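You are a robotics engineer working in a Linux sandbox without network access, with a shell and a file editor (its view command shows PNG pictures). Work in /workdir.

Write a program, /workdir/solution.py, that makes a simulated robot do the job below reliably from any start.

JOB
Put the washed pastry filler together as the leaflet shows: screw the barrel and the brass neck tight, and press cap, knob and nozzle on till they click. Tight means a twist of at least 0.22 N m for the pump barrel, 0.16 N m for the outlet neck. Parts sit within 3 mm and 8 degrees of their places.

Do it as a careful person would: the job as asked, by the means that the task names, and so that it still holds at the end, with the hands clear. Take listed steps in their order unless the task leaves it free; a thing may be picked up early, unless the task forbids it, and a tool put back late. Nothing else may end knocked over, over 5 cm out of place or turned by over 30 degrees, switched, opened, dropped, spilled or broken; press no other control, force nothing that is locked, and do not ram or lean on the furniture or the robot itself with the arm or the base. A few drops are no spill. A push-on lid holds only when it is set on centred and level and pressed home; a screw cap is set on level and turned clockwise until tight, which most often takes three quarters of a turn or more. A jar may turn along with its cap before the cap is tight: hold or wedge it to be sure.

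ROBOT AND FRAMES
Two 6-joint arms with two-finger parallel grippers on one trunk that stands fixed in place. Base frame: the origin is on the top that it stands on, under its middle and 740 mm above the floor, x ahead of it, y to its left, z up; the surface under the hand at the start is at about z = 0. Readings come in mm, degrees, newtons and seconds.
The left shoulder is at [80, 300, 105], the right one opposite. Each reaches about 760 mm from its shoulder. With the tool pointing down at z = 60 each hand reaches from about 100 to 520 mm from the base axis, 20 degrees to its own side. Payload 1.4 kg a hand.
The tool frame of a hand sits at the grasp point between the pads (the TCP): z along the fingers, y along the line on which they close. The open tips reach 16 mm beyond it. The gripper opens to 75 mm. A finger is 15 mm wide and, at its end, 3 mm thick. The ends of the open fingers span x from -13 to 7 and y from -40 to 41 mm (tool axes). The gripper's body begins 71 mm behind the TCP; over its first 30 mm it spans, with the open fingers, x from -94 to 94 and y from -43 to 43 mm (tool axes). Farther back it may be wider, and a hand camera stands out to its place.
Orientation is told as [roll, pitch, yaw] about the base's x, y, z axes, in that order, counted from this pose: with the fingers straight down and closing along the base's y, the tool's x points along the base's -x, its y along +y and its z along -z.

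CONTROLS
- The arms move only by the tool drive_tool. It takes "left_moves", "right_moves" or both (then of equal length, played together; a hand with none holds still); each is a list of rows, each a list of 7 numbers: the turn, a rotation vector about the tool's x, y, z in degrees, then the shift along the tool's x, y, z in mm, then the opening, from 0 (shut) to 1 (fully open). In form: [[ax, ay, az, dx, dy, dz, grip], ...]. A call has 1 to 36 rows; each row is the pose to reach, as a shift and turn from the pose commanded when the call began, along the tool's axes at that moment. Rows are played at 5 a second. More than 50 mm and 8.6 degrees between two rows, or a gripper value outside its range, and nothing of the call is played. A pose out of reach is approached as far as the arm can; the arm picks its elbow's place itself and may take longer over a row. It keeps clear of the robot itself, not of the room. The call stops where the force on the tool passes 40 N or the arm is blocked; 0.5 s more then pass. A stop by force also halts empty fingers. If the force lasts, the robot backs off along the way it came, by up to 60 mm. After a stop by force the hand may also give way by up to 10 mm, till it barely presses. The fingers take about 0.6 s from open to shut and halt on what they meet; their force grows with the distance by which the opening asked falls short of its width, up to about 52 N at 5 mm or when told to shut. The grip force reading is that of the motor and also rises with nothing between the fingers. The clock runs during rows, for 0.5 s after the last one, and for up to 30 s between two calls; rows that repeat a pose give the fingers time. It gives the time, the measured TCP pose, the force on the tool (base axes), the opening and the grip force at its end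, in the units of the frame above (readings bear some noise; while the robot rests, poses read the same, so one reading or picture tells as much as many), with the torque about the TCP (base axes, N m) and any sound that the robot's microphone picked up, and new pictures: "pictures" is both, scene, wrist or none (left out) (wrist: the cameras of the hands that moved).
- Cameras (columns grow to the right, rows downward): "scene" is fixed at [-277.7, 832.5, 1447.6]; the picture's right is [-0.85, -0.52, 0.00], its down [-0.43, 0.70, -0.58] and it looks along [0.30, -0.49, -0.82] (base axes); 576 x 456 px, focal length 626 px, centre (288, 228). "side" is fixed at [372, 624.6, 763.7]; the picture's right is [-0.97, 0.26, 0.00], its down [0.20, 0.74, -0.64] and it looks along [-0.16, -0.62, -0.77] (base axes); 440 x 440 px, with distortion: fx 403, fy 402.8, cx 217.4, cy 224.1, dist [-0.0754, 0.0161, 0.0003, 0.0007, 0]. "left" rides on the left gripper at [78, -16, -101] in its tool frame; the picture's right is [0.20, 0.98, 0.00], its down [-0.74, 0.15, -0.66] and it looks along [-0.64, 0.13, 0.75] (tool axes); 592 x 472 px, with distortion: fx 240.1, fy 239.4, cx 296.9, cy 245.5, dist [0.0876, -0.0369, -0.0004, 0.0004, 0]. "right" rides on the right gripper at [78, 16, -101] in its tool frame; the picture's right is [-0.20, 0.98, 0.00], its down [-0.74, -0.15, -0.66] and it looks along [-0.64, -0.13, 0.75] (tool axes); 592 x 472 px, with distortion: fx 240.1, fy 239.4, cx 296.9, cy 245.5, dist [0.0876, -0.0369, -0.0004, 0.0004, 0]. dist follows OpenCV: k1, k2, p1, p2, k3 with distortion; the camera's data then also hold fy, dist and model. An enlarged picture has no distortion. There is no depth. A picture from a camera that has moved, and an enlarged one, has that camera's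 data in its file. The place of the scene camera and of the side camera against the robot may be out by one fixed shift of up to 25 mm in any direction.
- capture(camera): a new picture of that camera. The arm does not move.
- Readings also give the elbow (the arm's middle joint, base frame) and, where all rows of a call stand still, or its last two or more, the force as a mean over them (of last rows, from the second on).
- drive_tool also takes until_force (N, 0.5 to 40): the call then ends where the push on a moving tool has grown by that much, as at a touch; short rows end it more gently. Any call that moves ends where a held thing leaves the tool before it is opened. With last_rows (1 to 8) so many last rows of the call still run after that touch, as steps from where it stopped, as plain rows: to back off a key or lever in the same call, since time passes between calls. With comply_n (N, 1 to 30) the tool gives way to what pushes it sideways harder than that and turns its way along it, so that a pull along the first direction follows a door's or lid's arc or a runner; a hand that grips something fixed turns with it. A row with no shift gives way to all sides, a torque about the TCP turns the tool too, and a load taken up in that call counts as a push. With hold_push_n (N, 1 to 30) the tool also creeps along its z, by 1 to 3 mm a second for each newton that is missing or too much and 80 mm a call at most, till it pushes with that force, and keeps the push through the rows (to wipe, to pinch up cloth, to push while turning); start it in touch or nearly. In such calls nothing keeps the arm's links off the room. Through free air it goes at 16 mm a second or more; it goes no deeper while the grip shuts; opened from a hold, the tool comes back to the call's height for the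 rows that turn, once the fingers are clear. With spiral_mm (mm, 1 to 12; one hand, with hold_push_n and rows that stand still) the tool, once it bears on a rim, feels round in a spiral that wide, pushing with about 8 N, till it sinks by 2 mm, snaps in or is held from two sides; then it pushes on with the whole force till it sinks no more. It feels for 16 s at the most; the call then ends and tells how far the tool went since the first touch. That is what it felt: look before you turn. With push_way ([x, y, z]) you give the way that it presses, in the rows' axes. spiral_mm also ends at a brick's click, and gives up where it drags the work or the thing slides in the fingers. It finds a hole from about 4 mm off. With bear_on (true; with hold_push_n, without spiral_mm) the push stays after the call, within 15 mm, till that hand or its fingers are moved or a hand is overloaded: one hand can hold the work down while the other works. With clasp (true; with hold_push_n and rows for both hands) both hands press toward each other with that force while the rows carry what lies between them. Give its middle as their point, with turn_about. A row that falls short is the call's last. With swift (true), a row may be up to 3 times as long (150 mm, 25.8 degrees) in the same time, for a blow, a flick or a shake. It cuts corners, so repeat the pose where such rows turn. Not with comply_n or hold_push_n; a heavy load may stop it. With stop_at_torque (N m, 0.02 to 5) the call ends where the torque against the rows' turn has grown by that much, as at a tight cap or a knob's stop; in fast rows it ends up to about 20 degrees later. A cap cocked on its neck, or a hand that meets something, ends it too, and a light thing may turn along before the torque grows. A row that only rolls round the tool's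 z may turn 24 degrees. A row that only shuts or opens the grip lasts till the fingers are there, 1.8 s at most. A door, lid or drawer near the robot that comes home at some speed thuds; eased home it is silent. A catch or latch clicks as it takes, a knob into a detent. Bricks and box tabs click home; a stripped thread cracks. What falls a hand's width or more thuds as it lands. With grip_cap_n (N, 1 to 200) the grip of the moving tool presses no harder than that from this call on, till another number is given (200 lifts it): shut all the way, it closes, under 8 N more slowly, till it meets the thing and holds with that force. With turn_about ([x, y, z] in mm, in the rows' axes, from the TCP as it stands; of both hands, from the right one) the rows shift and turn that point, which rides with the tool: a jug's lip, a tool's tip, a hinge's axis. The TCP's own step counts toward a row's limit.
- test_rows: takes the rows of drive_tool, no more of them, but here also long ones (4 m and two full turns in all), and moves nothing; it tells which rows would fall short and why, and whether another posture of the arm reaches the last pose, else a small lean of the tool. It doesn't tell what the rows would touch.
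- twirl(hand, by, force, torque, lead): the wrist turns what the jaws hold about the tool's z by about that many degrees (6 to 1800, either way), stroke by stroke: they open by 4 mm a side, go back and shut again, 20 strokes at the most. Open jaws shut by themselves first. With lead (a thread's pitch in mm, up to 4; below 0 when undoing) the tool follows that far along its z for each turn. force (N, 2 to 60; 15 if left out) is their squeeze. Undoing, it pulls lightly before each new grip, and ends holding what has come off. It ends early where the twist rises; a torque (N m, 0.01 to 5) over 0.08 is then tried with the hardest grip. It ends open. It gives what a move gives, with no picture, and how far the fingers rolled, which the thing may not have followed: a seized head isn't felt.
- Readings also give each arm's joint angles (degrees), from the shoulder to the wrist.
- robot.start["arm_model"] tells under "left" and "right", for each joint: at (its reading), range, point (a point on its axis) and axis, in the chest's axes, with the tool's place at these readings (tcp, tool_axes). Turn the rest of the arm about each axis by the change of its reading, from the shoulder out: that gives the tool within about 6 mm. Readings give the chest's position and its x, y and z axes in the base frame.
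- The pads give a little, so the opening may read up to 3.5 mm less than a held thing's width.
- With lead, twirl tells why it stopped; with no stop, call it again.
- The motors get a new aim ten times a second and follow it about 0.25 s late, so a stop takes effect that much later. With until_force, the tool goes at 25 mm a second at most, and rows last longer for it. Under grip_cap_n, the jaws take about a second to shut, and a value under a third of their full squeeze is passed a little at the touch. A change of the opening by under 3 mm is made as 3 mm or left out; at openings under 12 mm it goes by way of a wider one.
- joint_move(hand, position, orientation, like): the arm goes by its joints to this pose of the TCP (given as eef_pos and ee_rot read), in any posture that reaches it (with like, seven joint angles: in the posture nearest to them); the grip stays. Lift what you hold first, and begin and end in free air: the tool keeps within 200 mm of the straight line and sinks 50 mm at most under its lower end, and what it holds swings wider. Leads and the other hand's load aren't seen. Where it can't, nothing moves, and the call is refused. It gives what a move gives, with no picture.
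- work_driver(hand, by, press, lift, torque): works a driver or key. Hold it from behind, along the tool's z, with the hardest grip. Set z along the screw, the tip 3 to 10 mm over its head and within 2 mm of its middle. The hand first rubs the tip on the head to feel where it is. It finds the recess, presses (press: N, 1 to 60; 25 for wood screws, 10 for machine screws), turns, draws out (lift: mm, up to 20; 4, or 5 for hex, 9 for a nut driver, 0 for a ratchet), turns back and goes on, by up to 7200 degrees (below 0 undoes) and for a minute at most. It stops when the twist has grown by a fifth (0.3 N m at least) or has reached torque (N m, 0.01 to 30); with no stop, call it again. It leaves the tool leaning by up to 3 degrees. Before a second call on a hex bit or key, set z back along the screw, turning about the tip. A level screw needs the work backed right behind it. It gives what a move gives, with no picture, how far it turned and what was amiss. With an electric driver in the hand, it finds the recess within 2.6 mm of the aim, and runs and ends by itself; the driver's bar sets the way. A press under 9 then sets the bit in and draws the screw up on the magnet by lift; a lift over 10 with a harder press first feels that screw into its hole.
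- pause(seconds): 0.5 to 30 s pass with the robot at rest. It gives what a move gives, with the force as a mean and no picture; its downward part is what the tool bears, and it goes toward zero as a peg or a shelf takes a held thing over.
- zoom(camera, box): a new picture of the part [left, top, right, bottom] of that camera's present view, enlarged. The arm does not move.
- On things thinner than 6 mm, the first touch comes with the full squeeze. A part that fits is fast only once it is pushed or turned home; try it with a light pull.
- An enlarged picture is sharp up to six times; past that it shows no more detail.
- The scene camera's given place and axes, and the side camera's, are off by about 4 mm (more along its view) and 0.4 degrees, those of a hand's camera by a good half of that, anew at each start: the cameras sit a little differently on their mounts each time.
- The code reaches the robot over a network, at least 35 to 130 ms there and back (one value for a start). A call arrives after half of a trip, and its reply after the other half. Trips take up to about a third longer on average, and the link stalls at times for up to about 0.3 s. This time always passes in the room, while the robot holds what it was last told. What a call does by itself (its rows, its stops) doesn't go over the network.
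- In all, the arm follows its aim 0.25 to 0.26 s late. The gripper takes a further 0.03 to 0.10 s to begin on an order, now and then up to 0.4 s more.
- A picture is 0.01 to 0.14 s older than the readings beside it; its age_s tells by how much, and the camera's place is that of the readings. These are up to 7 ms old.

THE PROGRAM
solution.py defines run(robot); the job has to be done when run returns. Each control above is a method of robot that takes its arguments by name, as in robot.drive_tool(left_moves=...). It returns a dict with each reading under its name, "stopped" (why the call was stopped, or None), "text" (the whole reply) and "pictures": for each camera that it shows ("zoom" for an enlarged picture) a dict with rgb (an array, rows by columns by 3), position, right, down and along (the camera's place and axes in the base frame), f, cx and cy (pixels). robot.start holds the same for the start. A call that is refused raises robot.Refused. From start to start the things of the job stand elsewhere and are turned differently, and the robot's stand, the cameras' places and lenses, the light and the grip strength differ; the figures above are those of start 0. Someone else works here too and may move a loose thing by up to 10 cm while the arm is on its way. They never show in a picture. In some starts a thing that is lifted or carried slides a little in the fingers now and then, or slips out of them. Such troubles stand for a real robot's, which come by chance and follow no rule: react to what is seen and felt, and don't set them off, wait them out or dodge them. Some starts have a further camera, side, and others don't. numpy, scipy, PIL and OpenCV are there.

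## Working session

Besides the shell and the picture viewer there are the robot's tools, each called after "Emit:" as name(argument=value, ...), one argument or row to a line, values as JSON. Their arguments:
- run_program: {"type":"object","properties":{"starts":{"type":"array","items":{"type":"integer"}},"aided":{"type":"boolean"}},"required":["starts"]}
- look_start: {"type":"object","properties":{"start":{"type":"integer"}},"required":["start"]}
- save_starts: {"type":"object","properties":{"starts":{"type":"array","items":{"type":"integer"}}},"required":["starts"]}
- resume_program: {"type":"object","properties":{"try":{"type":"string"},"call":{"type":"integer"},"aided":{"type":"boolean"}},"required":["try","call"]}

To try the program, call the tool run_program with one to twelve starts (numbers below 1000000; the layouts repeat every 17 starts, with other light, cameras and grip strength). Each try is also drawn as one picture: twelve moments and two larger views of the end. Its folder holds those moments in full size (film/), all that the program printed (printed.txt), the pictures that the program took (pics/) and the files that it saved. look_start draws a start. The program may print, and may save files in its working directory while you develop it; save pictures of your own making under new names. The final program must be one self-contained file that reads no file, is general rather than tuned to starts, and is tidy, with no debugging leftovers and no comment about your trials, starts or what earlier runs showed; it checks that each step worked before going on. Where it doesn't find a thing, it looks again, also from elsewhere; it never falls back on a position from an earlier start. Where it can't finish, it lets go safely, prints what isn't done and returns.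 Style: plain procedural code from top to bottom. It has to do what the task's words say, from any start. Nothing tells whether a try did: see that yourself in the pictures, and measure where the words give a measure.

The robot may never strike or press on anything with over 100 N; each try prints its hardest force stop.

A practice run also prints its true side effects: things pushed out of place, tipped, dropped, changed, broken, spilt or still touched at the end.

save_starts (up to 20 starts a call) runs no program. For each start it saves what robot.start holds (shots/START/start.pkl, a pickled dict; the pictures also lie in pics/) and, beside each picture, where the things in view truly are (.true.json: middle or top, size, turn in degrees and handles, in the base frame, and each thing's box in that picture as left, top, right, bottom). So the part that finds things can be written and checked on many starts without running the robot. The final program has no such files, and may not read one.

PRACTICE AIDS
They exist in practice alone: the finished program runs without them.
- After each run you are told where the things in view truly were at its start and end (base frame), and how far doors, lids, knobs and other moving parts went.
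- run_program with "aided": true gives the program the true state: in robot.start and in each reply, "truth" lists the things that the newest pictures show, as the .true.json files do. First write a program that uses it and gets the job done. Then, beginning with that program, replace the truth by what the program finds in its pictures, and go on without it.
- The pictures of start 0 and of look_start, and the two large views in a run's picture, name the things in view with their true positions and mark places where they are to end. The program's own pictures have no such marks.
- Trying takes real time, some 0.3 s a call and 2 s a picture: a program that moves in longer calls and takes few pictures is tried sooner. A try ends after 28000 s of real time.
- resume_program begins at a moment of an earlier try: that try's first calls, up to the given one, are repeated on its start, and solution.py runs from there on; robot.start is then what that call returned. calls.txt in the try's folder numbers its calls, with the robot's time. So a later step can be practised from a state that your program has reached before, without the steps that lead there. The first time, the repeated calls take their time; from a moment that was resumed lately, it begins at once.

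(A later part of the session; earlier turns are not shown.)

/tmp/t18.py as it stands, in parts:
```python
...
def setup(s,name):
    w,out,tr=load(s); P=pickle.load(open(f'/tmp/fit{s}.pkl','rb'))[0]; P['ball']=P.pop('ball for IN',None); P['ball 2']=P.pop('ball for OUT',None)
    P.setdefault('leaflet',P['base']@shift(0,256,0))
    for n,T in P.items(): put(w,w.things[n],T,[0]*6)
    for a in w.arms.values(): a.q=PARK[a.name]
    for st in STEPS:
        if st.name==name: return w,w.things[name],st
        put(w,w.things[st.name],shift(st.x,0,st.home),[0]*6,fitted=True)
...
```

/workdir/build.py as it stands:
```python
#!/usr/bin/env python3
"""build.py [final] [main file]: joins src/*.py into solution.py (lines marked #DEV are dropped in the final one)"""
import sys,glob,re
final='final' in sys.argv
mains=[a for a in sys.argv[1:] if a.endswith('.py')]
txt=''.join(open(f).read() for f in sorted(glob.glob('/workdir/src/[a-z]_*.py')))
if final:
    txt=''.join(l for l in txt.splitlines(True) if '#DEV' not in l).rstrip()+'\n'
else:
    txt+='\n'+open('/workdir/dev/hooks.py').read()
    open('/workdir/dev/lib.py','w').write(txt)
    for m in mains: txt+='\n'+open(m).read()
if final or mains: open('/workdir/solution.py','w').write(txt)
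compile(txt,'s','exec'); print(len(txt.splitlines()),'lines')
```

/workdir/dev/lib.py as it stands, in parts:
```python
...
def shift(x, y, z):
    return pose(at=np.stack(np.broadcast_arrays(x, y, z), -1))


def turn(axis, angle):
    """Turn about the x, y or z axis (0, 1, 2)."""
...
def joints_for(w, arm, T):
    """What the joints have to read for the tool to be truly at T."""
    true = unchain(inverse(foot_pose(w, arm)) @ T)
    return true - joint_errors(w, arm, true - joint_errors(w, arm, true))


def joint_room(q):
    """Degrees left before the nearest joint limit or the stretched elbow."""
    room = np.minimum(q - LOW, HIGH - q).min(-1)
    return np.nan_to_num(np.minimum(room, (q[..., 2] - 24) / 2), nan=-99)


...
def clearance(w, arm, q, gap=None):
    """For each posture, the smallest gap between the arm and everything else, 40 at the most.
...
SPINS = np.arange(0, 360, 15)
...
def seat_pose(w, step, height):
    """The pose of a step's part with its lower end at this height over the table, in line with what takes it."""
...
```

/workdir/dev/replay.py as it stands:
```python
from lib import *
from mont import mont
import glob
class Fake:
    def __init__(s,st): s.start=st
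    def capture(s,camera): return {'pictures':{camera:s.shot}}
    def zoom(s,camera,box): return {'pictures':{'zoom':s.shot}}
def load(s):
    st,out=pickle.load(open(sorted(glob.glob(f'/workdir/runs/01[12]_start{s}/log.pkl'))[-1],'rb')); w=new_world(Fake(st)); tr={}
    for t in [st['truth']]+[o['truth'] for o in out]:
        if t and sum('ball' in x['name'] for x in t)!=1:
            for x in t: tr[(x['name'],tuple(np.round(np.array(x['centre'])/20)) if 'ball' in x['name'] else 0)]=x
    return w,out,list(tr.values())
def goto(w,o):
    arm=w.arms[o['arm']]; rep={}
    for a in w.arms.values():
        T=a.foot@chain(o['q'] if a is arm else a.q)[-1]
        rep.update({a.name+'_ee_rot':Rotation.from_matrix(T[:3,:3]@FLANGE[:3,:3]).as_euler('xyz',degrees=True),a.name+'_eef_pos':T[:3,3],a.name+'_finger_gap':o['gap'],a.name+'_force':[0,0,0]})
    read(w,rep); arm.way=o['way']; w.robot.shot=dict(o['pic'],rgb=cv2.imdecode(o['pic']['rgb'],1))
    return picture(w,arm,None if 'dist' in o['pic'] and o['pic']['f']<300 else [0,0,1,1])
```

```bash
cd /workdir; cat src/e_room.py src/f_move.py src/g_survey.py
```

```text
# ---------------------------------------------------------------- keeping clear

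def finger_balls():
    out = []
    for z in (14.5, 10, 5, -1, -7, -14, -23, -34, -48):
        r = np.interp(-z, (-16, 12, 50), (3, 7, 23)) / 2
        back = np.interp(-z, (-16, 12, 32, 48), (-5, -30, -55, -98))
        out += [(x, r, z, r) for x in np.linspace(7 - r, back + r, 4 if z > -20 else 5)]
    return np.array(out)


FINGER_BALLS = finger_balls()
PALM_BALLS = np.array([(x, y, -72, 16) for x in (-5, -25, -45, -65, -83) for y in (-32, -11, 11, 32)]
                      + [(-44, 0, -100, 33), (-44, 0, -130, 33), (-82, 0, -92, 19), (0, 0, -112, 16), (25, 0, -112, 18), (50, 0, -112, 22)])
LINK_BALLS = ((1, (0, 0, 90), 45), (1, (0, 0, 180), 45), (2, (0, 0, 0), 50), (2, (70, 0, 55), 40), (2, (160, 0, 60), 35),
              (3, (0, 0, 0), 45), (3, (50, 0, -60), 42), (4, (0, 0, 0), 40))
PARK = {name: np.array([side * 60, -25, 95, 70, 0, 0.0]) for name, side in zip(HANDS, (1, -1))}


def hand_balls(arm, gap):
    """Centres and radii of balls that fill the gripper, in the tool's frame, for one opening or for many."""
    balls = np.r_[FINGER_BALLS, FINGER_BALLS * [1, -1, 1, 1], PALM_BALLS, [[84, arm.mount[1, 3], -106, 25]]]
    sides = np.r_[np.repeat([0.5, -0.5], len(FINGER_BALLS)), np.zeros(len(PALM_BALLS) + 1)]
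    return balls + np.multiply.outer(gap, np.outer(sides, [0, 1, 0, 0]))


def link_balls(w, arm, q):
    frames = chain(q + joint_errors(w, arm, q))
    foot = foot_pose(w, arm)
    centres = np.concatenate([carry(foot @ frames[link], [at]) for link, at, _ in LINK_BALLS], -2)
    return foot @ frames[-1], centres, np.array([ball[2] for ball in LINK_BALLS], float)


def room_round(w, centres, radii):
    """For each set of balls, the smallest gap to the table and to the things on it."""
    gaps = centres[..., 2] - radii
    for thing in w.things.values():
        if thing.T is not None and not thing.holder:
            T = place_of(w, thing)
            near = np.nonzero(centres[..., 2] - radii < carry(T, thing.body.skin)[:, 2].max() + 40)
            points = carry(inverse(T), centres[near])
            close = ((points > thing.body.low - 40 - radii[near[1], None]) & (points < thing.body.high + 40 + radii[near[1], None])).all(1)
            near = near[0][close], near[1][close]
            gaps[near] = np.minimum(gaps[near], distance_to(thing.body, points[close]) - radii[near[1]])
    return gaps


def clearance(w, arm, q, gap=None):
    """For each posture, the smallest gap between the arm and everything else, 40 at the most.

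    With no opening given, it is for the hand as it is, with what it holds and the other arm where it stands."""
    T, links, link_radii = link_balls(w, arm, q)
    balls = hand_balls(arm, arm.gap if gap is None else gap)
    if gap is None and arm.load:
        points = carry(arm.load.T, arm.load.body.skin)
        balls = np.r_[balls, np.c_[points, np.zeros(len(points))]]
    centres = np.concatenate([carry(T, balls[..., :3]), links], 1)
    radii = np.r_[balls.reshape(-1, *balls.shape[-2:])[0, :, 3], link_radii]
    gaps = room_round(w, centres, radii).min(1)
    if gap is None:
        other = w.arms[HANDS[arm.name == 'left']]
        tool, places, sizes = link_balls(w, other, other.q)
        for centre, size in (*zip(places, sizes + 10), (carry(tool, [-20, 0, -60]), 125)):
            gaps = np.minimum(gaps, (length(centres[:, ::-1][:, ::2] - centre) - radii[::-1][::2]).min(1) - size)
    return np.minimum(gaps, 40)


def route(w, arm, goal, margin=20):
    """Postures that lead to the goal through free air, or None."""
    lifts = np.array([[0, -8, 0, 0, 0, 0], [0, -18, 0, 0, 0, 0], [0, -8, -14, 14, 0, 0], [0, -32, 8, 0, 0, 0], [0, -20, -20, 20, 0, 0]])
    high = [np.array([q[0], -15, 85, 70, 0, q[5]]) for q in (arm.q, goal)]
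    nodes = np.array([arm.q, goal, *np.clip([*(arm.q + lifts), *(goal + lifts)], LOW + 3, HIGH - 3), *high])
    limit = np.minimum(clearance(w, arm, nodes[:2]) - 1.5, margin)
    ends = chain(nodes[:2])[-1][:, :3, 3]

    def free(a, b):
        qs = np.array(waypoints(nodes[a], [nodes[b]], 12, 5))
        away = length(chain(qs)[-1][:, None, :3, 3] - ends)
        return (clearance(w, arm, qs) > np.minimum((limit + 0.2 * away).min(1), margin)).all()

    costs = length((nodes[:, None] - nodes) * [1.5, 1.5, 1, 0.7, 0.5, 0.3])
    paths = [[0, 1]] + [[0, a, 1] for a in range(2, len(nodes))] + [[0, a, b, 1] for a in range(2, len(nodes)) for b in range(2, len(nodes)) if a != b]
    paths += [[0, a, 12, 13, b, 1] for a in range(2, 7) for b in range(7, 12)]
    known = {}
    for path in sorted(paths, key=lambda p: costs[p[:-1], p[1:]].sum() + 3 * len(p)):
        legs = list(zip(path, path[1:]))
        if all(known.get(leg, True) for leg in legs) and all(known[leg] if leg in known else known.setdefault(leg, free(*leg)) for leg in legs):
            return list(nodes[path[1:]])
    return None


def views_of(w, arm, target, distance, slant=12, floor=0, avoid=()):
    """Postures from which the camera sees the target well, best first; avoid lists directions that were tried."""
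    bearing, lean, roll, far, aim = np.random.default_rng(0).uniform([0, 0, 0, -0.25, 14], [360, 70, 360, 0.7, 32], (14000, 5)).T
    cameras = shift(*target) @ turn(2, bearing) @ turn(1, lean) @ shift(0, 0, distance * np.exp(far)) @ turn(0, 180) @ turn(2, roll) @ turn(0, -aim)
    tools = cameras @ inverse(arm.mount)
    q = joints_for(w, arm, tools)
    cost = np.abs(lean - slant) + 70 * np.abs(far) + 0.5 * np.abs(aim - 25) + 0.12 * length(q - arm.q) + 0.15 * np.abs(q[:, 4])
    for way in avoid:
        cost += 1.5 * np.maximum(35 - angle_between(cameras[:, :3, 3] - target, way), 0)
    best = np.nonzero(joint_room(q) > 3)[0]
    balls = hand_balls(arm, 75)
    best = best[(carry(tools[best], balls[:, :3])[..., 2] - balls[:, 3]).min(1, initial=999) > floor]
    for thing in w.things.values():
        if thing.T is not None and not thing.holder and length(middle_of(w, thing) - target) > 15:
            back = inverse(place_of(w, thing))
            cost[best] += 60 * hidden_by(thing.body, carry(back, cameras[best, :3, 3]), carry(back, target + 3 * UP))
    for batch in np.array_split(best[np.argsort(cost[best])][:600], 10):
        yield from q[batch[clearance(w, arm, q[batch]) > 22]] if len(batch) else ()


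# ---------------------------------------------------------------- moving

def waypoints(start, goals, step=40, swing=8):
    """The joint angles of the rows that lead through the goals."""
    out = []
    for goal in goals:
        n = 1
        while True:
            qs = start + (goal - start) * np.linspace(0, 1, n + 1)[:, None]
            T = chain(qs)[-1]
            moves = inverse(T[:-1]) @ T[1:]
            angles = np.degrees(np.arccos(np.clip((np.trace(moves, axis1=1, axis2=2) - 2) / 2, -1, 1)))
            excess = max(length(moves[:, :3, 3]).max() / step, angles.max() / swing)
            if excess <= 1:
                break
            n = int(n * excess) + 1
        out += list(qs[1:])
        start = goal
    return out


def drive(w, arm, goals, grip=None, rest=1, step=40, pressed=False, **options):
    """Leads the joints through the goals, a little ahead of them to make up for friction. Returns the last reply.

    The rows count from where the arm is read to be, or, while it is pressed against something, from its last aim."""
    arm.grip = arm.grip if grip is None else float(np.clip(grip / 75, 0, 1))
    start = arm.aim if pressed else arm.q + LAG * arm.way
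    before, aims = start - LAG * arm.way, [start]
    for goal in goals:
        arm.way, before = np.clip(arm.way + 2 * (goal - before) / LAG, -1, 1), goal
        aims.append(goal + LAG * arm.way)
    path = waypoints(start, aims[1:], step) + aims[-1:] * rest
    for i in range(0, len(path), 36):
        origin = inverse(chain(path[i - 1] if i else start)[-1])
        rows = [[*np.roll(unscrew(origin @ T), 3).tolist(), arm.grip] for T in chain(np.array(path[i:i + 36]))[-1]]
        reply = read(w, w.robot.drive_tool(**{arm.name + '_moves': rows}, **options))
        if reply['stopped']:
            break
    arm.aim = arm.q + LAG * arm.way if reply['stopped'] else aims[-1]
    return reply


def slide(w, arm, T, step=10, **options):
    """Moves the tool in a straight line to T, as far as the arm reaches."""
    here = tool_pose(w, arm, arm.aim - LAG * arm.way if options.get('pressed') else None)
    move = unscrew(inverse(here) @ T)
    count = int(max(length(move[:3]) / step, length(move[3:]) / 5)) + 1
    q = joints_for(w, arm, np.array([here @ screw(move * (i + 1) / count) for i in range(count)]))
    return drive(w, arm, list(takewhile(lambda goal: joint_room(goal) > -1.5, q)), **options)


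def miss(w, arm, T):
    """How far the tool is from T, along the world's axes."""
    return tool_pose(w, arm)[:3, 3] - T[:3, 3]


def reach(w, arm, T, within=0.8, **options):
    """Slides the tool to T and makes good what it falls short. Says whether nothing stopped it."""
    for _ in range(3):
        if slide(w, arm, T, **options)['stopped']:
            return False
        log('   reach', miss(w, arm, T))  #DEV
        if length(miss(w, arm, T)) < within:
            break
    return length(miss(w, arm, T)) < 3 + within


def travel(w, arm, goal, **options):
    """Takes the arm to a posture through free air. Says whether it got there."""
    way = route(w, arm, goal) if joint_room(goal) > -1.5 else None
    if way is None:
        log('no route', arm.q, goal)  #DEV
        return False
    return not drive(w, arm, way, **options)['stopped'] and length(arm.q - goal) < 8


def take_turn(w, arm):
    """Parks the other arm, so that this one has the table to itself."""
    other = w.arms[HANDS[arm.name == 'left']]
    if length(other.q - PARK[other.name]) > 10 and not travel(w, other, PARK[other.name]):
        drive(w, other, [other.q - [0, 20, 0, 0, 0, 0], PARK[other.name]])


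def go_and_see(w, arm, target, distance, **wishes):
    """Takes the arm's camera to a view of the target. Says whether it got there."""
    return any(travel(w, arm, q) for q in islice(views_of(w, arm, target, distance, **wishes), 6))


def zoom_box(w, arm, target, half):
    """The box of the camera's view that shows so many mm round the target."""
    at = carry(inverse(camera_pose(w, arm)), target)
    size = np.clip(half * arm.lens.focal[1] / at[2] * 2 / arm.lens.size[1], 0.2, 0.99) * arm.lens.size
    corner = np.clip(project(arm.lens, at)[0] - size / 2, 0, arm.lens.size - size)
    return np.r_[corner, corner + size]


# ---------------------------------------------------------------- looking round

def nearest_arm(w, point):
    return min(w.arms.values(), key=lambda arm: length(arm.foot[:2, 3] - point[:2]))


def look(w, arm, target, half):
    """An enlarged picture of the target, by which the arm takes its bearings on the base and the boards."""
    pic = picture(w, arm, zoom_box(w, arm, target, half))
    marks = [t for t in w.things.values() if t.T is not None and (t.name in FIXTURES[:3] or t.fitted)]
    pic.marks = [t.name for t in marks if getattr(follow(w, pic, t), 'good', False)]
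    return pic


def flat(T):
    return shift(T[0, 3], T[1, 3], 0) @ turn(2, np.degrees(np.arctan2(T[1, 0], T[0, 0])))


def first_glance(w):
    """Rough poses of the base and of both boards, from pictures taken high over the table."""
    pics = []
    for arm, side in zip(w.arms.values(), (1, -1)):
        drive(w, arm, [arm.q - [0, 15, 0, 0, 0, 0]])
        for swing, gap in ((-45, 24), (-10, 50), (25, 75)):
            drive(w, arm, [np.array([side * swing, -22, 102, 85, 0, 0.0])], grip=gap)
            pics.append(picture(w, arm))
            follow_fingers(w, picture(w, arm, [198, 140, 395, 297]))
        drive(w, arm, [PARK[arm.name]])
    boards = []
    for score, T in guesses(w, w.things['pump board'], pics, (350, 0), 700):
        if score > 0.3 and all(length(T[:3, 3] - other[:3, 3]) > 220 for other in boards):
            boards.append(T)
    centre = np.mean([T[:2, 3] for T in boards[:2]], 0) if len(boards) > 1 else (350, 0)
    return [T for _, T in guesses(w, w.base, pics, centre, 160 if len(boards) > 1 else 600)[:1]], boards[:2]


def pin_down(w, arm, names, near):
    """Tells which of the fixtures stands near a point, and sets the arm's bearings by it."""
    tried = []
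    for _ in range(3):
        if go_and_see(w, arm, near, 320, floor=150, avoid=tried):
            pic = picture(w, arm, zoom_box(w, arm, near, 190))
            tried.append(pic.pose[:3, 3] - near)
            seen = []
            for thing in map(w.things.get, names):
                kept = thing.T, w.P.copy()
                seen.append((find(w, thing, [pic], near, 140), thing.T, thing))
                thing.T, w.P = kept
            log('pin', arm.name, [(t.name, round(s, 2)) for s, _, t in seen])  #DEV
            score, T, thing = max(seen, key=lambda item: item[0])
            if score:
                if thing.T is None:
                    put(w, thing, flat(T), [30, 30, 0.1, 0.05, 0.05, 8])
                if getattr(follow(w, pic, thing, least=0.3, start=inverse(pic.pose) @ T), 'good', False):
                    return True
    return False


def find_fixtures(w):
    """Finds the base, the boards and the leaflet that stands behind the base. Says whether the base was found."""
    bases, boards = first_glance(w)
    if not bases:
        return False
    leaflet = w.things['leaflet']

    def behind(T):
        return flat(T) @ turn(2, 180 * (T[:2, 1] @ T[:2, 3] < 0)) @ shift(0, 255, 0)

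    put(w, leaflet, behind(bases[0]), [0] * 6)
    for arm in sorted(w.arms.values(), key=lambda arm: length(arm.foot[:3, 3] - bases[0][:3, 3])):
        take_turn(w, arm)
        if not pin_down(w, arm, ['base'], bases[0][:3, 3] + 30 * UP):
            return False
        put(w, leaflet, behind(w.base.T), [30, 12, 0.1, 0.05, 0.05, 2])
        for T in boards:
            if nearest_arm(w, T[:3, 3] - bases[0][:3, 3]) is arm:
                pin_down(w, arm, [name for name in FIXTURES[1:3] if w.things[name].T is None], T[:3, 3])
    return True


def sweep(w, spots, times, most):
    """Pictures that show each of the spots so many times, taken by the nearer arm."""
    pics = []
    spots = spots[room_round(w, spots[:, None] + 8 * UP, np.zeros(1))[:, 0] > 0]
    need = np.full(len(spots), float(times))
    near = np.exp(-(length(spots[:, None] - spots) / 130) ** 2)
    mine = {name: np.array([nearest_arm(w, spot).name == name for spot in spots]) for name in HANDS}
    for arm in w.arms.values():
        for _ in range(most):
            wish = near @ (need * mine[arm.name]) ** 2
            if wish.max() < 2.5:
                break
            take_turn(w, arm)
            target = spots[wish.argmax()]
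            if go_and_see(w, arm, target, 320, floor=150, avoid=[pic.pose[:3, 3] - target for pic in pics[-2:]]):
                pic = look(w, arm, target, 190)
                local = carry(inverse(pic.pose), spots)
                need -= project(pic.lens, local)[1] & ~in_front(blockers_of(w, pic, None), local) & (length(local) < 550)
                pic.from_base = inverse(w.base.T) @ pic.pose
                pics += [pic] * bool(pic.marks)
            need = np.maximum(need - 0.4 * near[wish.argmax()], 0)
    for pic in pics:
        pic.pose = w.base.T @ pic.from_base
    return pics


def survey(w):
    """Finds the loose parts round the base and the boards."""
    spots = np.stack(np.meshgrid(np.arange(-450, 451, 50), np.arange(-200, 201, 50), 20), -1).reshape(-1, 3)
    w.pics = pics = sweep(w, carry(w.base.T, spots), 3, 8)
    dump(w)  #DEV
    leaflet, guess = w.things['leaflet'], w.things['leaflet'].T
    if not best_of(w, leaflet, [guess @ shift(x, 0, 0) for x in (0, -45, 45, -90, 90)], pics, [18, 12, 0.1, 0.05, 0.05, 2], 0.3):
        put(w, leaflet, guess, [0] * 6)
    for name in NAMES[len(FIXTURES):]:
        w.things[name].score = find(w, w.things[name], pics, w.base.T[:2, 3], 600, 0.3)
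```

```bash
cd /workdir; cat src/h_plan.py dev/hooks.py dev/surv.py exp/e5.py; cat /tmp/t17.py /tmp/t18.py
```

```text
# ---------------------------------------------------------------- choosing grips

def leaflet_step(name, on, x, entry, release, home, lean, squeeze, finish):
    return Bag(name=name, on=on, x=x, entry=entry, release=release, home=home, lean=lean, squeeze=squeeze, finish=finish)


# The part, what takes it and where along the base; the heights of its lower end as it meets that, is let go
# and is home; how far the hand may lean, how hard it squeezes, and what makes the part fast.
STEPS = [leaflet_step(*row) for row in (
    ('ball', 'base', IN, 50, 50, 20, 35, 15, 'drop'),
    ('ball 2', 'base', OUT, 50, 50, 20, 35, 15, 'drop'),
    ('cage', 'base', IN, 50, 26, 22, 35, 200, 'drop'),
    ('gasket', 'base', PUMP, 50, 51.5, 32, 25, 5, 'drop'),
    ('barrel', 'base', PUMP, 50, 42, 37, 6, 200, 'screw'),
    ('neck', 'base', OUT, 50, 42, 39, 6, 200, 'screw'),
    ('piston', 'barrel', PUMP, 112, 40, 37, 60, 200, 'set'),
    ('cap', 'piston', PUMP, 152, 102, 102, 50, 200, 'press'),
    ('knob', 'piston', PUMP, 152, 138, 138, 60, 200, 'press'),
    ('nozzle', 'neck', OUT, 84, 72, 72, 60, 200, 'press'),
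    ('collar', 'nozzle', OUT, 127, 75, 72, 50, 20, 'set'),
    ('hopper', 'base', IN, 70, 40, 40, 45, 200, 'set'),
    ('cover', 'hopper', IN, 128, 122, 122, 50, 200, 'set'))]
HOVER = 12

# Where the fingers may pinch each kind: heights along its axis, the width there, the stretch that has
# this width, how far the pinch lies off the axis, and whether the part can be fitted in that grip.
PINCHES = {
    'ball': [([8], 16, (8, 8), 0, True)],
    'cage': [([38], 4, (20, 46), 0, True), ([9], 24, (0, 16), 0, False)],
    'gasket': [([2.5, 3.4], 39, (0, 5), 0, True)],
    'barrel': [([60], 40, (0, 75), 0, True), ([45, 30, 15], 40, (0, 75), 0, False)],
    'neck': [([23], 32, (11, 33), 0, True)],
    'piston': [([102, 92], 10, (14, 113), 0, True), ([65, 35], 10, (14, 113), 0, False), ([7], 29, (0, 14), 0, False)],
    'cap': [([8], 49, (0, 16), 0, True)],
    'knob': [([13], 32, (6, 20), 0, True)],
    'nozzle': [([12, 16], 23, (0, 20), 0, True)],
    'collar': [([7], 54, (0, 13), 0, True)],
    'hopper': [([77], 3.3, (44, 88), side * 36.2, True) for side in (1, -1)],
    'cover': [([21], 18, (10, 29), 0, True)],
}
LEANS = np.array([0, 10, 20, 30, 37, 44, 51, 58, 66, 90, 114, 122, 129, 136, 143, 150, 165])
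SPINS = np.arange(0, 360, 15)
SPARES = (17, 7)
SLANTS = (0, -12, 12)


def grips_of(arm, thing):
    """All grips on a thing, as poses of the tool in its frame, apart from the spin about its axis."""
    out = []
    for heights, width, (low, high), aside, final in PINCHES[thing.kind]:
        for height, lean, ahead in product(heights, np.r_[-LEANS[:0:-1], LEANS, 180], (14,) if thing.kind == 'gasket' else (3, 7, 11)):
            G = shift(0, aside, height) @ turn(1, lean + 180) @ shift(1, 0, -ahead)
            x, _, z = carry(inverse(G), np.outer(np.arange(low, high + 0.5), UP)).T
            touch = ((z < 16) & (z > -12) & (x < 7) & (x > np.interp(z, (-12, 16), (-29, -4.4)))).sum()
            balls = hand_balls(arm, width + 3 + 2 * bool(aside))
            if (distance_to(thing.body, carry(G, balls[:, :3])) > balls[:, 3] - 0.5).all():
                out.append((G, width, lean, 60 / (touch + 4) + 0.25 * ahead + 0.03 * abs(height - thing.body.middle[2]), final))
    return Bag(**dict(zip(('G', 'width', 'lean', 'cost', 'final'), map(np.array, zip(*out)))))


def grip_costs(w, arm, T, G, opening, lift, spins=SPINS):
    """The cost of each grip at each spin on a thing at T; endless where the arm can't take it and go straight up by the lift."""
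    tools = (T @ turn(2, spins)) @ G[:, None]
    costs = np.full(tools.shape[:2], np.inf)
    corners = [(x, y, z) for x, z in ((7, 16), (-98, -50), (98, -95)) for y in (-3, 3)]
    g, s = np.nonzero(carry(tools, corners)[..., 2].min(-1) > 0)
    q = joints_for(w, arm, tools[g, s])
    ok = joint_room(q) > 2
    g, s, q = g[ok], s[ok], q[ok]
    room = np.minimum(joint_room(q), joint_room(joints_for(w, arm, shift(0, 0, np.broadcast_to(lift, len(G))[g]) @ tools[g, s])) + 1)
    ok = np.nonzero(room > 2)[0]
    for part in np.array_split(ok, len(ok) // 500 + 1) if len(ok) else ():
        gaps = clearance(w, arm, q[part], opening[g[part]])
        cost = 10 / np.maximum(gaps, 0.5) + 25 / room[part] + 0.03 * np.abs(q[part, 4]) + 0.01 * np.abs(q[part, 5])
        costs[g[part], s[part]] = np.where(gaps > 0.8, cost, np.inf)
    return costs


def pick_costs(w, arm, thing, grips):
    """The costs of taking a thing where it lies, by how far the fingers open, grip and spin, and those spins."""
    spins = np.r_[SPINS + np.degrees(np.arctan2(thing.T[2, 1], thing.T[2, 0])), 0, 180]
    costs = np.array([grip_costs(w, arm, thing.T, grips.G, grips.width + spare, 45, spins) + 30 / spare for spare in SPARES])
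    if thing.kind == 'cage':
        costs[:, grips.width < 10, :-2] = np.inf
    return costs + grips.cost[:, None] + 25 * np.abs((thing.T @ turn(2, spins))[:, 2, 1]), spins


def rest_costs(w, arm, rest, G, width):
    """The costs of setting a thing down, by how far it leans as it is let go, grip and spin."""
    return np.array([grip_costs(w, arm, shift(0, 0, abs(slant) / 6) @ rest.T, G @ turn(1, slant), width + 14, 45, rest.spins) + abs(slant)
                     for slant in SLANTS])


def seat_pose(w, step, height):
    """The pose of a step's part with its lower end at this height over the table, in line with what takes it."""
    at = carry(w.base.T, [step.x, 0, height])
    if step.on != 'base':
        T = place_of(w, w.things[step.on])
        at = T[:3, 3] + T[:3, 2] * min(height - T[2, 3], w.things[step.on].body.high[2])
    return pose(w.base.T[:3, :3], [at[0], at[1], height])


def stroke_lengths(costs):
    """For each spin, how far the hand can turn clockwise from it, up to 105 degrees."""
    return 15 * np.cumprod([np.isfinite(np.roll(costs, k, -1)) for k in range(8)], 0).sum(0) - 15


def seat_costs(w, arm, thing, step, G, width):
    """The cost of fitting the part with each grip at each spin."""
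    lean = angle_between(-G[:, :3, 2], UP)
    costs = np.full((len(G), len(SPINS)), np.inf)
    ok = lean < step.lean
    lift = np.maximum(step.entry + HOVER - step.release, thing.body.high[2] + 18 - G[ok, 2, 3])
    costs[ok] = grip_costs(w, arm, seat_pose(w, step, step.release), G[ok], width[ok] + 10, lift)
    if step.finish == 'screw':
        costs = np.where(stroke_lengths(costs) >= 45, costs + (105 - stroke_lengths(costs)) / 4, np.inf)
    return costs + 0.12 * lean[:, None]


def free_spots(w, thing, count):
    """Places on the bare table with room round them, among the things that are known to stand on it."""
    known = np.concatenate([carry(t.T, t.body.skin)[:, :2] for t in map(w.things.get, FIXTURES) if t.T is not None])
    hull = ConvexHull(known).equations
    spots = grid_round((350, 0), 10, 20, 30).reshape(-1, 3)
    spots = spots[((spots[:, :2] @ hull[:, :2].T + hull[:, 2]).max(1) < -20) & (spots[:, 0] > 110)]
    room = np.full(len(spots), 90.0)
    for other in w.things.values():
        if other.T is not None and other is not thing and not other.holder:
            room = np.minimum(room, distance_to(other.body, carry(inverse(place_of(w, other)), spots)))
    wish, out = room - 0.04 * length(spots - w.base.T[:3, 3]), []
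    for _ in range(count):
        if room[wish.argmax()] > thing.body.size + 12:
            out.append(spots[wish.argmax()])
        wish -= 60 * np.exp(-(length(spots - spots[wish.argmax()]) / 80) ** 2)
    return out


def plan_grip(w, thing, step):
    """The best arm and grip to take a thing with, and where it may be set down for a better grip."""
    arms = list(w.arms.values())
    grips = grips_of(arms[0], thing)
    picks = [pick_costs(w, arm, thing, grips) for arm in arms]
    first = np.array([costs.min((0, 2)) for costs, _ in picks])
    kept, thing.T = thing.T, None
    last = np.array([seat_costs(w, arm, thing, step, grips.G, grips.width).min(1) for arm in arms]) + np.where(grips.final, 0, np.inf)
    onward, rests = last, []
    for turns, enough in (([np.eye(4)], 45), (turn(2, np.arange(0, 360, 45)) @ turn(1, 95 if thing.kind == 'piston' else 90), 85)):
        if (first + onward).min() > enough and np.isfinite(first).any():
            for spot, rot in product(free_spots(w, thing, 8 if len(turns) == 1 else 5), turns):
                rests.append(Bag(T=at_rest(w, thing.body, rot, spot), spins=SPINS if len(turns) == 1 else np.array([0, 180])))
                rests[-1].costs = np.array([rest_costs(w, arm, rests[-1], grips.G, grips.width).min(2) for arm in arms])
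            for _ in range(3):
                for rest in rests:
                    rest.value = (rest.costs[:, 0] + grips.cost + onward).min() + 20
                onward = np.min([last] + [rest.costs.min(1) + rest.value for rest in rests], 0)
    thing.T = kept
    a, g = np.unravel_index((first + onward).argmin(), first.shape)
    log('plan', thing.name, arms[a].name, 'lean', grips.lean[g], 'G', grips.G[g][:3, 3], 'first', first[a, g], 'last', last[a, g], 'onward', onward[a, g], len(rests))  #DEV
    if not np.isfinite(first[a, g] + onward[a, g]):
        return None
    costs, spins = picks[a]
    spare, spin = np.unravel_index(costs[:, g].argmin(), costs[:, g].shape)
    return Bag(arm=arms[a], G=turn(2, spins[spin]) @ grips.G[g], width=grips.width[g], opening=grips.width[g] + SPARES[spare],
               direct=last[a, g] <= onward[a, g], rests=rests)


import pickle, time, os, sys
np.set_printoptions(precision=2,suppress=True,linewidth=200)
cv2.setNumThreads(1)
def short(n): return n if 'board' in n else n.split()[-1]
def truth_poses(truth):
    """name -> candidate poses from a truth list"""
    out={}; nb=0
    for t in truth:
        n=short(t['name']); c=np.array(t['centre'],float)
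        if n=='ball': n=('ball','ball 2')[nb]; nb+=1
        if n in ('base','hopper board','pump board','leaflet'): out[n]=[shift(c[0],c[1],0)@turn(2,t['yaw'])]; continue
        b=SHAPES[n.rstrip(' 2')]
        if t['tilt']<3 or t['tilt']>177 or 'ball' in n: out[n]=[pose(at=c)@turn(2,t['yaw'])@turn(0,0 if 'ball' in n else t['tilt'])@pose(at=-b.middle)]
        else: out[n]=[pose(at=c)@turn(2,a)@turn(1,t['tilt'])@turn(2,s)@pose(at=-b.middle) for a in range(0,360,20) for s in ((0,60,120) if n=='cage' else (0,))]
    return out
def overlay(w,pic,k=1,fingers=True):
    im=cv2.resize((255*pic.rgb**.8).astype(np.uint8),None,fx=k,fy=k,interpolation=cv2.INTER_CUBIC); items=blockers_of(w,pic,None); n=10 if pic.q is pic.arm.q else 5
    for i,(b,T) in enumerate(items):
        if i>=n or (i%5<2 and fingers):
            e=visible_edges(pic,b,T,items[:i]+items[i+1:])
            for (u,v),c in zip(e.pixels*k,e.contour): im[int(v),int(u):int(u)+2]=(0,255,0) if c else (255,0,255)
    return im
T00=time.time(); TRUE={}; DEV=Bag(n=0,pics=[],w=None)
def log(*a):
    with open('log.txt','a') as f: print('[%d|%.0f]'%(DEV.n,time.time()-T00),*[np.round(x,2) if isinstance(x,(np.ndarray,float)) else x for x in a],file=f)
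def note_truth(tr):
    if not tr: return
    balls=[t for t in tr if 'ball' in t['name']]
    for t in tr:
        if 'ball' not in t['name']: TRUE[short(t['name'])]=t
    if len(balls)==2: TRUE['ball'],TRUE['ball 2']=balls
    DEV.balls=balls
class Spy:
    def __init__(s,r): s.r=r; s.start=r.start; s.Refused=r.Refused; note_truth(r.start.get('truth'))
    def __getattr__(s,k):
        def f(**a):
            r=getattr(s.r,k)(**a); DEV.n+=1; note_truth(r.get('truth')); DEV.last=r
            if r.get('stopped'): log('STOP',k,r['stopped'])
            return r
        return f
def true_error(w,t):
    c=[TRUE[k] for k in TRUE if k.rstrip(' 2')==t.kind]+(getattr(DEV,'balls',[]) if t.kind=='ball' else [])
    if not c or t.T is None: return None
    c=min(c,key=lambda x:length(middle_of(w,t)-x['centre'])); B=truth_poses([TRUE['base']])['base'][0]
    e=carry(inverse(w.base.T),middle_of(w,t))-carry(inverse(B),c['centre'])
    return '%s tilt %.0f/%d'%(np.round(e,1),angle_between(place_of(w,t)[:3,2],UP),c['tilt'])
def dump(w):
    pics=[Bag(**{k:v for k,v in vars(p).items() if k not in('lab','tints','rgb','arm','chroma')},arm=p.arm.name,cast=np.median((np.log(p.rgb+.02)[...,::2]-np.log(p.rgb+.02)[...,1:2]-p.chroma)[::20,::20].reshape(-1,2),0),png=cv2.imencode('.png',(p.rgb*255).round().astype(np.uint8))[1]) for p in w.pics]
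    things={n:t.T for n,t in w.things.items()}; arms={n:Bag(**vars(a)) for n,a in w.arms.items()}
    pickle.dump((w.x,w.P,things,arms,pics,dict(TRUE)),open('survey.pkl','wb'))
def snap(w,pic,tag):
    os.makedirs('ov',exist_ok=True); cv2.imwrite('ov/%03d_%s.jpg'%(DEV.n,tag.replace(' ','_')),overlay(w,pic)[...,::-1],[cv2.IMWRITE_JPEG_QUALITY,92])
def keep_state(w,arm,shot):
    if not isinstance(w.robot,Spy): return
    os.makedirs('st',exist_ok=True)
    things={n:dict(T=t.T,holder=t.holder and t.holder.name,fitted=t.fitted) for n,t in w.things.items()}
    arms={n:Bag(**dict(vars(a),load=a.load and a.load.name)) for n,a in w.arms.items()}
    pickle.dump((w.x,w.P,things,arms,arm.name,dict(shot,rgb=cv2.imencode('.png',shot['rgb'])[1]),dict(TRUE)),open('st/%03d.pkl'%DEV.n,'wb'))
from lib import *
from mont import mont
import glob
def world_from(x,P,things,arms):
    w=Bag(robot=None,arms=arms,things={},x=x,P=P)
    for i,name in enumerate(NAMES):
        kind=name.rstrip(' 2'); w.things[name]=Bag(name=name,kind=kind,body=SHAPES[kind],colour=LOOKS[kind][0],slots=np.arange(6)+72+6*i,T=things.get(name),holder=None,fitted=False)
    w.base=w.things['base']; w.things['stand'].T=np.eye(4)
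    n=72+6*len(NAMES); w.x=np.r_[x,np.zeros(n-len(x))]; w.P=np.pad(P,(0,n-len(P))); return w
def survey_of(d):
    x,P,things,arms,pics,TR=pickle.load(open(f'/workdir/runs/{d}/survey.pkl','rb')); w=world_from(x,P,things,arms); TRUE.clear(); TRUE.update(TR)
    for p in pics:
        p.rgb=cv2.imdecode(p.png,1).astype(np.float32)/255; p.lab=cv2.cvtColor(p.rgb,cv2.COLOR_RGB2Lab); p.tints={}; l=np.log(p.rgb+.02); p.chroma=(l[...,::2]-l[...,1:2]-getattr(p,'cast',0)).astype(np.float16); p.arm=arms[p.arm]; p.q=p.q.copy()
    w.pics=pics; return w
def state(d,n):
    x,P,things,arms,an,shot,TR=pickle.load(open(f'/workdir/runs/{d}/st/%03d.pkl'%n,'rb')); w=world_from(x,P,{k:v['T'] for k,v in things.items()},arms); TRUE.clear(); TRUE.update(TR)
    for k,v in things.items(): w.things[k].holder=arms.get(v['holder']); w.things[k].fitted=v['fitted']
    for a in arms.values(): a.load=w.things.get(a.load)
    shot=dict(shot,rgb=cv2.imdecode(shot['rgb'],1)); w.robot=Bag(capture=lambda camera:{'pictures':{camera:shot}})
    return w,picture(w,arms[an])
def run(robot):
    w=new_world(Spy(robot))
    ok=find_fixtures(w)
    if ok: survey(w)
    for t in w.things.values(): log(t.name,round(getattr(t,'score',0),2),true_error(w,t))
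    for i,p in enumerate(getattr(w,'pics',[])): snap(w,p,'s%02d'%i); log(p.marks)
import sys; sys.path.insert(0,'/workdir/dev')
from surv import *
import lib
lib.log=lambda *a: print(*[np.round(x,1) if isinstance(x,(np.ndarray,float)) else x for x in a],end=' ')
from replay import load
for s in map(int,sys.argv[1:]):
    w,out,tr=load(s); P=pickle.load(open(f'/tmp/fit{s}.pkl','rb'))[0]; P['ball']=P.pop('ball for IN',None); P['ball 2']=P.pop('ball for OUT',None)
    P.setdefault('leaflet',P['base']@shift(0,256,0))
    for n,T in P.items(): put(w,w.things[n],T,[0]*6)
    for a in w.arms.values(): a.q=PARK[a.name]
    print('start',s)
    for st in STEPS:
        t=w.things[st.name]; t0=time.time()
        if t.T is not None: p=plan_grip(w,t,st); print('%.1fs'%(time.time()-t0),'' if p else 'NONE!!!')
        put(w,t,shift(st.x,0,st.home),[0]*6,fitted=True)
import sys; sys.path.insert(0,'/workdir/dev')
from surv import *
from replay import load
def setup(s,name):
    w,out,tr=load(s); P=pickle.load(open(f'/tmp/fit{s}.pkl','rb'))[0]; P['ball']=P.pop('ball for IN',None); P['ball 2']=P.pop('ball for OUT',None)
    P.setdefault('leaflet',P['base']@shift(0,256,0))
    for n,T in P.items(): put(w,w.things[n],T,[0]*6)
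    for a in w.arms.values(): a.q=PARK[a.name]
    for st in STEPS:
        if st.name==name: return w,w.things[name],st
        put(w,w.things[st.name],shift(st.x,0,st.home),[0]*6,fitted=True)
if __name__=='__main__':
  for a in sys.argv[1:]:
    s,name=a.split(':'); w,t,st=setup(int(s),name); print(a,middle_of(w,t),t.T[:3,2])
    for arm in w.arms.values():
        g=grips_of(arm,t); f=pick_costs(w,arm,t,g)[0].min(1); T=t.T; t.T=None; l=seat_costs(w,arm,t,st,g.G,g.width).min(1); t.T=T
        print('  ',arm.name,'first',sorted(set(g.lean[np.isfinite(f)].tolist())),'last',sorted(set(g.lean[np.isfinite(l)&g.final].tolist())))
```

View /workdir/start0/pics/000_scene.png

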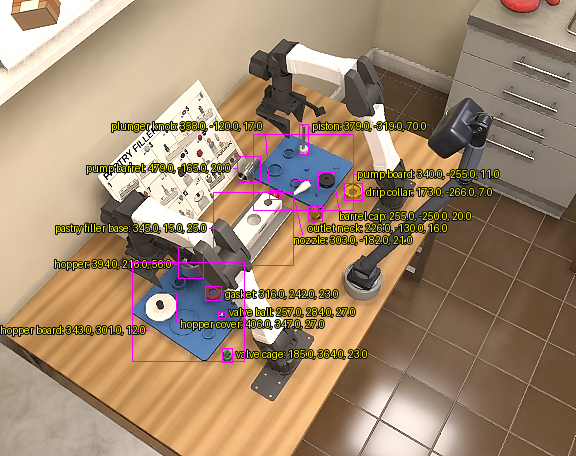

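```bash
cd /workdir; cat shots/0/pics/000_scene.true.json | head -c 5000; ls shots shots/0/pics runs
```

```text
{"time_s": 0.0, "things": [{"name": "valve ball", "centre": [255.0, 234.0, 27.0], "size": [16.0, 16.0, 16.0], "yaw": -92.0, "tilt": 0, "foot_top_z": [19.0, 35.0]}, {"name": "valve ball", "centre": [257.0, 284.0, 27.0], "size": [16.0, 16.0, 16.0], "yaw": -92.0, "tilt": 0, "foot_top_z": [19.0, 35.0], "box": [218, 312, 225, 318]}, {"name": "valve cage", "centre": [185.0, 364.0, 23.0], "size": [24.0, 24.0, 46.0], "yaw": -89.0, "tilt": 0, "foot_top_z": [0.0, 46.0], "box": [222, 348, 232, 362]}, {"name": "hopper", "centre": [394.0, 216.0, 56.0], "size": [76.0, 76.0, 88.0], "yaw": -1.0, "tilt": 0, "foot_top_z": [12.0, 100.0], "box": [178, 247, 203, 278]}, {"name": "hopper cover", "centre": [406.0, 347.0, 27.0], "size": [80.0, 80.0, 30.0], "yaw": -149.0, "tilt": 0, "foot_top_z": [12.0, 42.0], "box": [145, 293, 176, 321]}, {"name": "gasket", "centre": [316.0, 242.0, 23.0], "size": [39.0, 39.0, 5.0], "yaw": -92.0, "tilt": 0, "foot_top_z": [20.0, 25.0], "box": [205, 286, 221, 300]}, {"name": "piston", "centre": [379.0, -319.0, 70.0], "size": [29.0, 29.0, 115.0], "yaw": 170.0, "tilt": 0, "foot_top_z": [12.0, 127.0], "box": [299, 124, 308, 154]}, {"name": "drip collar", "centre": [173.0, -266.0, 7.0], "size": [54.0, 54.0, 13.0], "yaw": -135.0, "tilt": 0, "foot_top_z": [0.0, 13.0], "box": [344, 183, 362, 200]}, {"name": "pump barrel", "centre": [479.0, -165.0, 20.0], "size": [40.0, 40.0, 75.0], "yaw": 5.0, "tilt": 90, "foot_top_z": [0.0, 41.0], "box": [237, 156, 260, 182]}, {"name": "barrel cap", "centre": [255.0, -250.0, 20.0], "size": [49.0, 49.0, 16.0], "yaw": 90.0, "tilt": 0, "foot_top_z": [12.0, 28.0], "box": [318, 172, 335, 189]}, {"name": "plunger knob", "centre": [358.0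, -120.0, 17.0], "size": [32.0, 32.0, 25.0], "yaw": 75.0, "tilt": 124, "foot_top_z": [-5.0, 40.0], "box": [269, 190, 280, 199]}, {"name": "outlet neck", "centre": [226.0, -130.0, 16.0], "size": [32.0, 32.0, 45.0], "yaw": 156.0, "tilt": 90, "foot_top_z": [0.0, 32.0], "box": [308, 206, 322, 221]}, {"name": "nozzle", "centre": [303.0, -182.0, 21.0], "size": [23.0, 23.0, 55.0], "yaw": 136.0, "tilt": 101, "foot_top_z": [1.0, 41.0], "box": [293, 180, 311, 195]}, {"name": "hopper board", "centre": [343.0, 301.0, 12.0], "size": [200.0, 250.0, 23.0], "yaw": -92.0, "tilt": 0, "foot_top_z": [0.0, 23.0], "box": [132, 262, 244, 361]}, {"name": "pump board", "centre": [340.0, -255.0, 11.0], "size": [210.0, 240.0, 21.0], "yaw": -90.0, "tilt": 0, "foot_top_z": [0.0, 21.0], "box": [253, 134, 353, 210]}, {"name": "pastry filler base", "centre": [345.0, 15.0, 25.0], "size": [244.0, 120.0, 50.0], "yaw": -90.0, "tilt": 0, "foot_top_z": [0.0, 50.0], "box": [213, 192, 293, 265]}]}runs:
002_start1
003_start1
004_start0
005_start0
005_start11
005_start3
006_start12
006_start13
006_start6
007_start3
008_start0
009_start0
010_start0
011_start0
011_start1
011_start13
011_start2
011_start3
012_start10
012_start11
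012_start12
012_start14
012_start15
012_start16
012_start4
012_start5
012_start6
012_start7
012_start8
012_start9
013_start14
013_start9

shots:
0
1
10
11
12
13
14
15
16
2
3
4
5
6
7
8
9

shots/0/pics:
000_left.json
000_left.png
000_left.true.json
000_right.json
000_right.png
000_right.true.json
000_scene.json
000_scene.png
000_scene.true.json
000_side.json
000_side.png
000_side.true.json
```

```bash
cd /workdir; export OMP_NUM_THREADS=1 OPENBLAS_NUM_THREADS=1; python3 build.py; cat > /tmp/t19.py <<'E'
import sys; sys.path.insert(0,'/tmp')
from t18 import *
w,t,st=setup(0,'barrel'); t.T=None
S=seat_pose(w,st,42); print(S[:3,3])
for arm in w.arms.values():
    print(arm.name,arm.foot[:3,3],w.x[arm.slots][:12])
    for z in (63,71,93):
        G=shift(0,0,z)@turn(1,180)
        q=joints_for(w,arm,(S@turn(2,SPINS))@G)
        print(z,'room',joint_room(q).round(0)); 
        ok=np.isfinite(q).all(1); print('   clear',clearance(w,arm,q[ok],np.full(ok.sum(),50.)).round(0))
    print(q[::3])
E
python3 /tmp/t19.py; python3 /tmp/t18.py 0:barrel
```

```text
1279 lines
[345.   3.  42.]
left [ 60.  300.   64.2] [0. 0. 0. 0. 0. 0. 0. 0. 0. 0. 0. 0.]
63 room [  2.   0.  -1.  -1.  -1.   1.   2.   4.   6.   8.   9.   2. -14. -30. -47. -61. -44. -27. -11.   5.   9.   8.   6.   4.]
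   clear [39. 39. 39. 39. 39. 39. 39. 39. 39. 39. 39. 39. 39. 39. 39. 39. 39. 39. 39. 39. 39. 39. 39. 39.]
71 room [ -0.  -2.  -3.  -4.  -3.  -2.  -0.   2.   4.   6.   8.   2. -14. -30. -47. -61. -44. -27. -11.   5.   7.   6.   4.   2.]
   clear [40. 40. 40. 40. 40. 40. 40. 40. 40. 40. 40. 40. 40. 40. 40. 40. 40. 40. 40. 40. 40. 40. 40. 40.]
93 room [ -7. -10. -12. -13. -12. -10.  -7.  -4.  -2.   0.   2.   2. -14. -30. -47. -61. -44. -27. -11.   3.   2.   0.  -2.  -5.]
   clear [40. 40. 40. 40. 40. 40. 40. 40. 40. 40. 40. 40. 40. 40. 40. 40. 40. 40. 40. 40. 40. 40. 40. 40.]
[[ -50.11   44.86   38.37   95.42    0.     39.89]
 [ -46.07   51.51   26.19  101.02   -0.     -1.07]
 [ -42.07   44.31   39.35   95.     -0.    -42.07]
 [ -40.07   33.53   57.4    87.67   -0.    -85.07]
 [ -41.6    24.79   70.64   83.15   -0.   -131.6 ]
 [ -46.32   21.46   75.34   81.77    0.    178.68]
 [ -50.94   25.14   70.13   83.31    0.    129.06]
 [ -52.27   34.08   56.53   87.99    0.     82.73]]
right [  60.  -300.    64.2] [0. 0. 0. 0. 0. 0. 0. 0. 0. 0. 0. 0.]
63 room [-14.   2.   9.   7.   5.   3.   1.  -1.  -2.  -3.  -2.  -1.   1.   3.   5.   7.   9.   5. -10. -27. -43. -60. -47. -31.]
   clear [39. 39. 39. 39. 39. 39. 39. 39. 39. 39. 39. 39. 39. 39. 39. 39. 39. 39. 39. 39. 39. 39. 39. 39.]
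71 room [-14.   2.   7.   5.   3.   1.  -1.  -3.  -5.  -5.  -5.  -4.  -2.   1.   3.   5.   7.   5. -10. -27. -43. -60. -47. -31.]
   clear [40. 40. 40. 40. 40. 40. 40. 40. 40. 40. 40. 40. 40. 40. 40. 40. 40. 40. 40. 40. 40. 40. 40. 40.]
93 room [-14.   2.   2.  -0.  -3.  -5.  -9. -12. -16. -99. -16. -13.  -9.  -6.  -3.  -1.   1.   3. -10. -27. -43. -60. -47. -31.]
   clear [40. 40. 40. 40. 40. 40. 40. 40. 40. 40. 40. 40. 40. 40. 40. 40. 40. 40. 40. 40. 40. 40. 40.]
[[  42.26   25.81   69.15   83.61    0.    132.26]
 [  40.7    34.72   55.51   88.38    0.     85.7 ]
 [  42.64   46.25   35.88   96.53    0.     42.64]
 [    nan     nan     nan     nan     nan     nan]
 [  50.6    47.19   34.19   97.29   -0.    -39.4 ]
 [  52.77   35.56   54.15   88.9    -0.    -82.23]
 [  51.5    26.34   68.38   83.86   -0.   -128.5 ]
 [  46.96   22.52   73.86   82.19   -0.   -178.04]]
0:barrel [ 479. -165.   20.] [-0.08  1.    0.  ]Traceback (most recent call last):
  File "/tmp/t18.py", line 17, in <module>
    print('  ',arm.name,'first',sorted(set(g.lean[np.isfinite(f)].tolist())),'last',sorted(set(g.lean[np.isfinite(l)&g.final].tolist())))
                                           ~~~~~~^^^^^^^^^^^^^^^^
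IndexError: too many indices for array: array is 1-dimensional, but 2 were indexed
```

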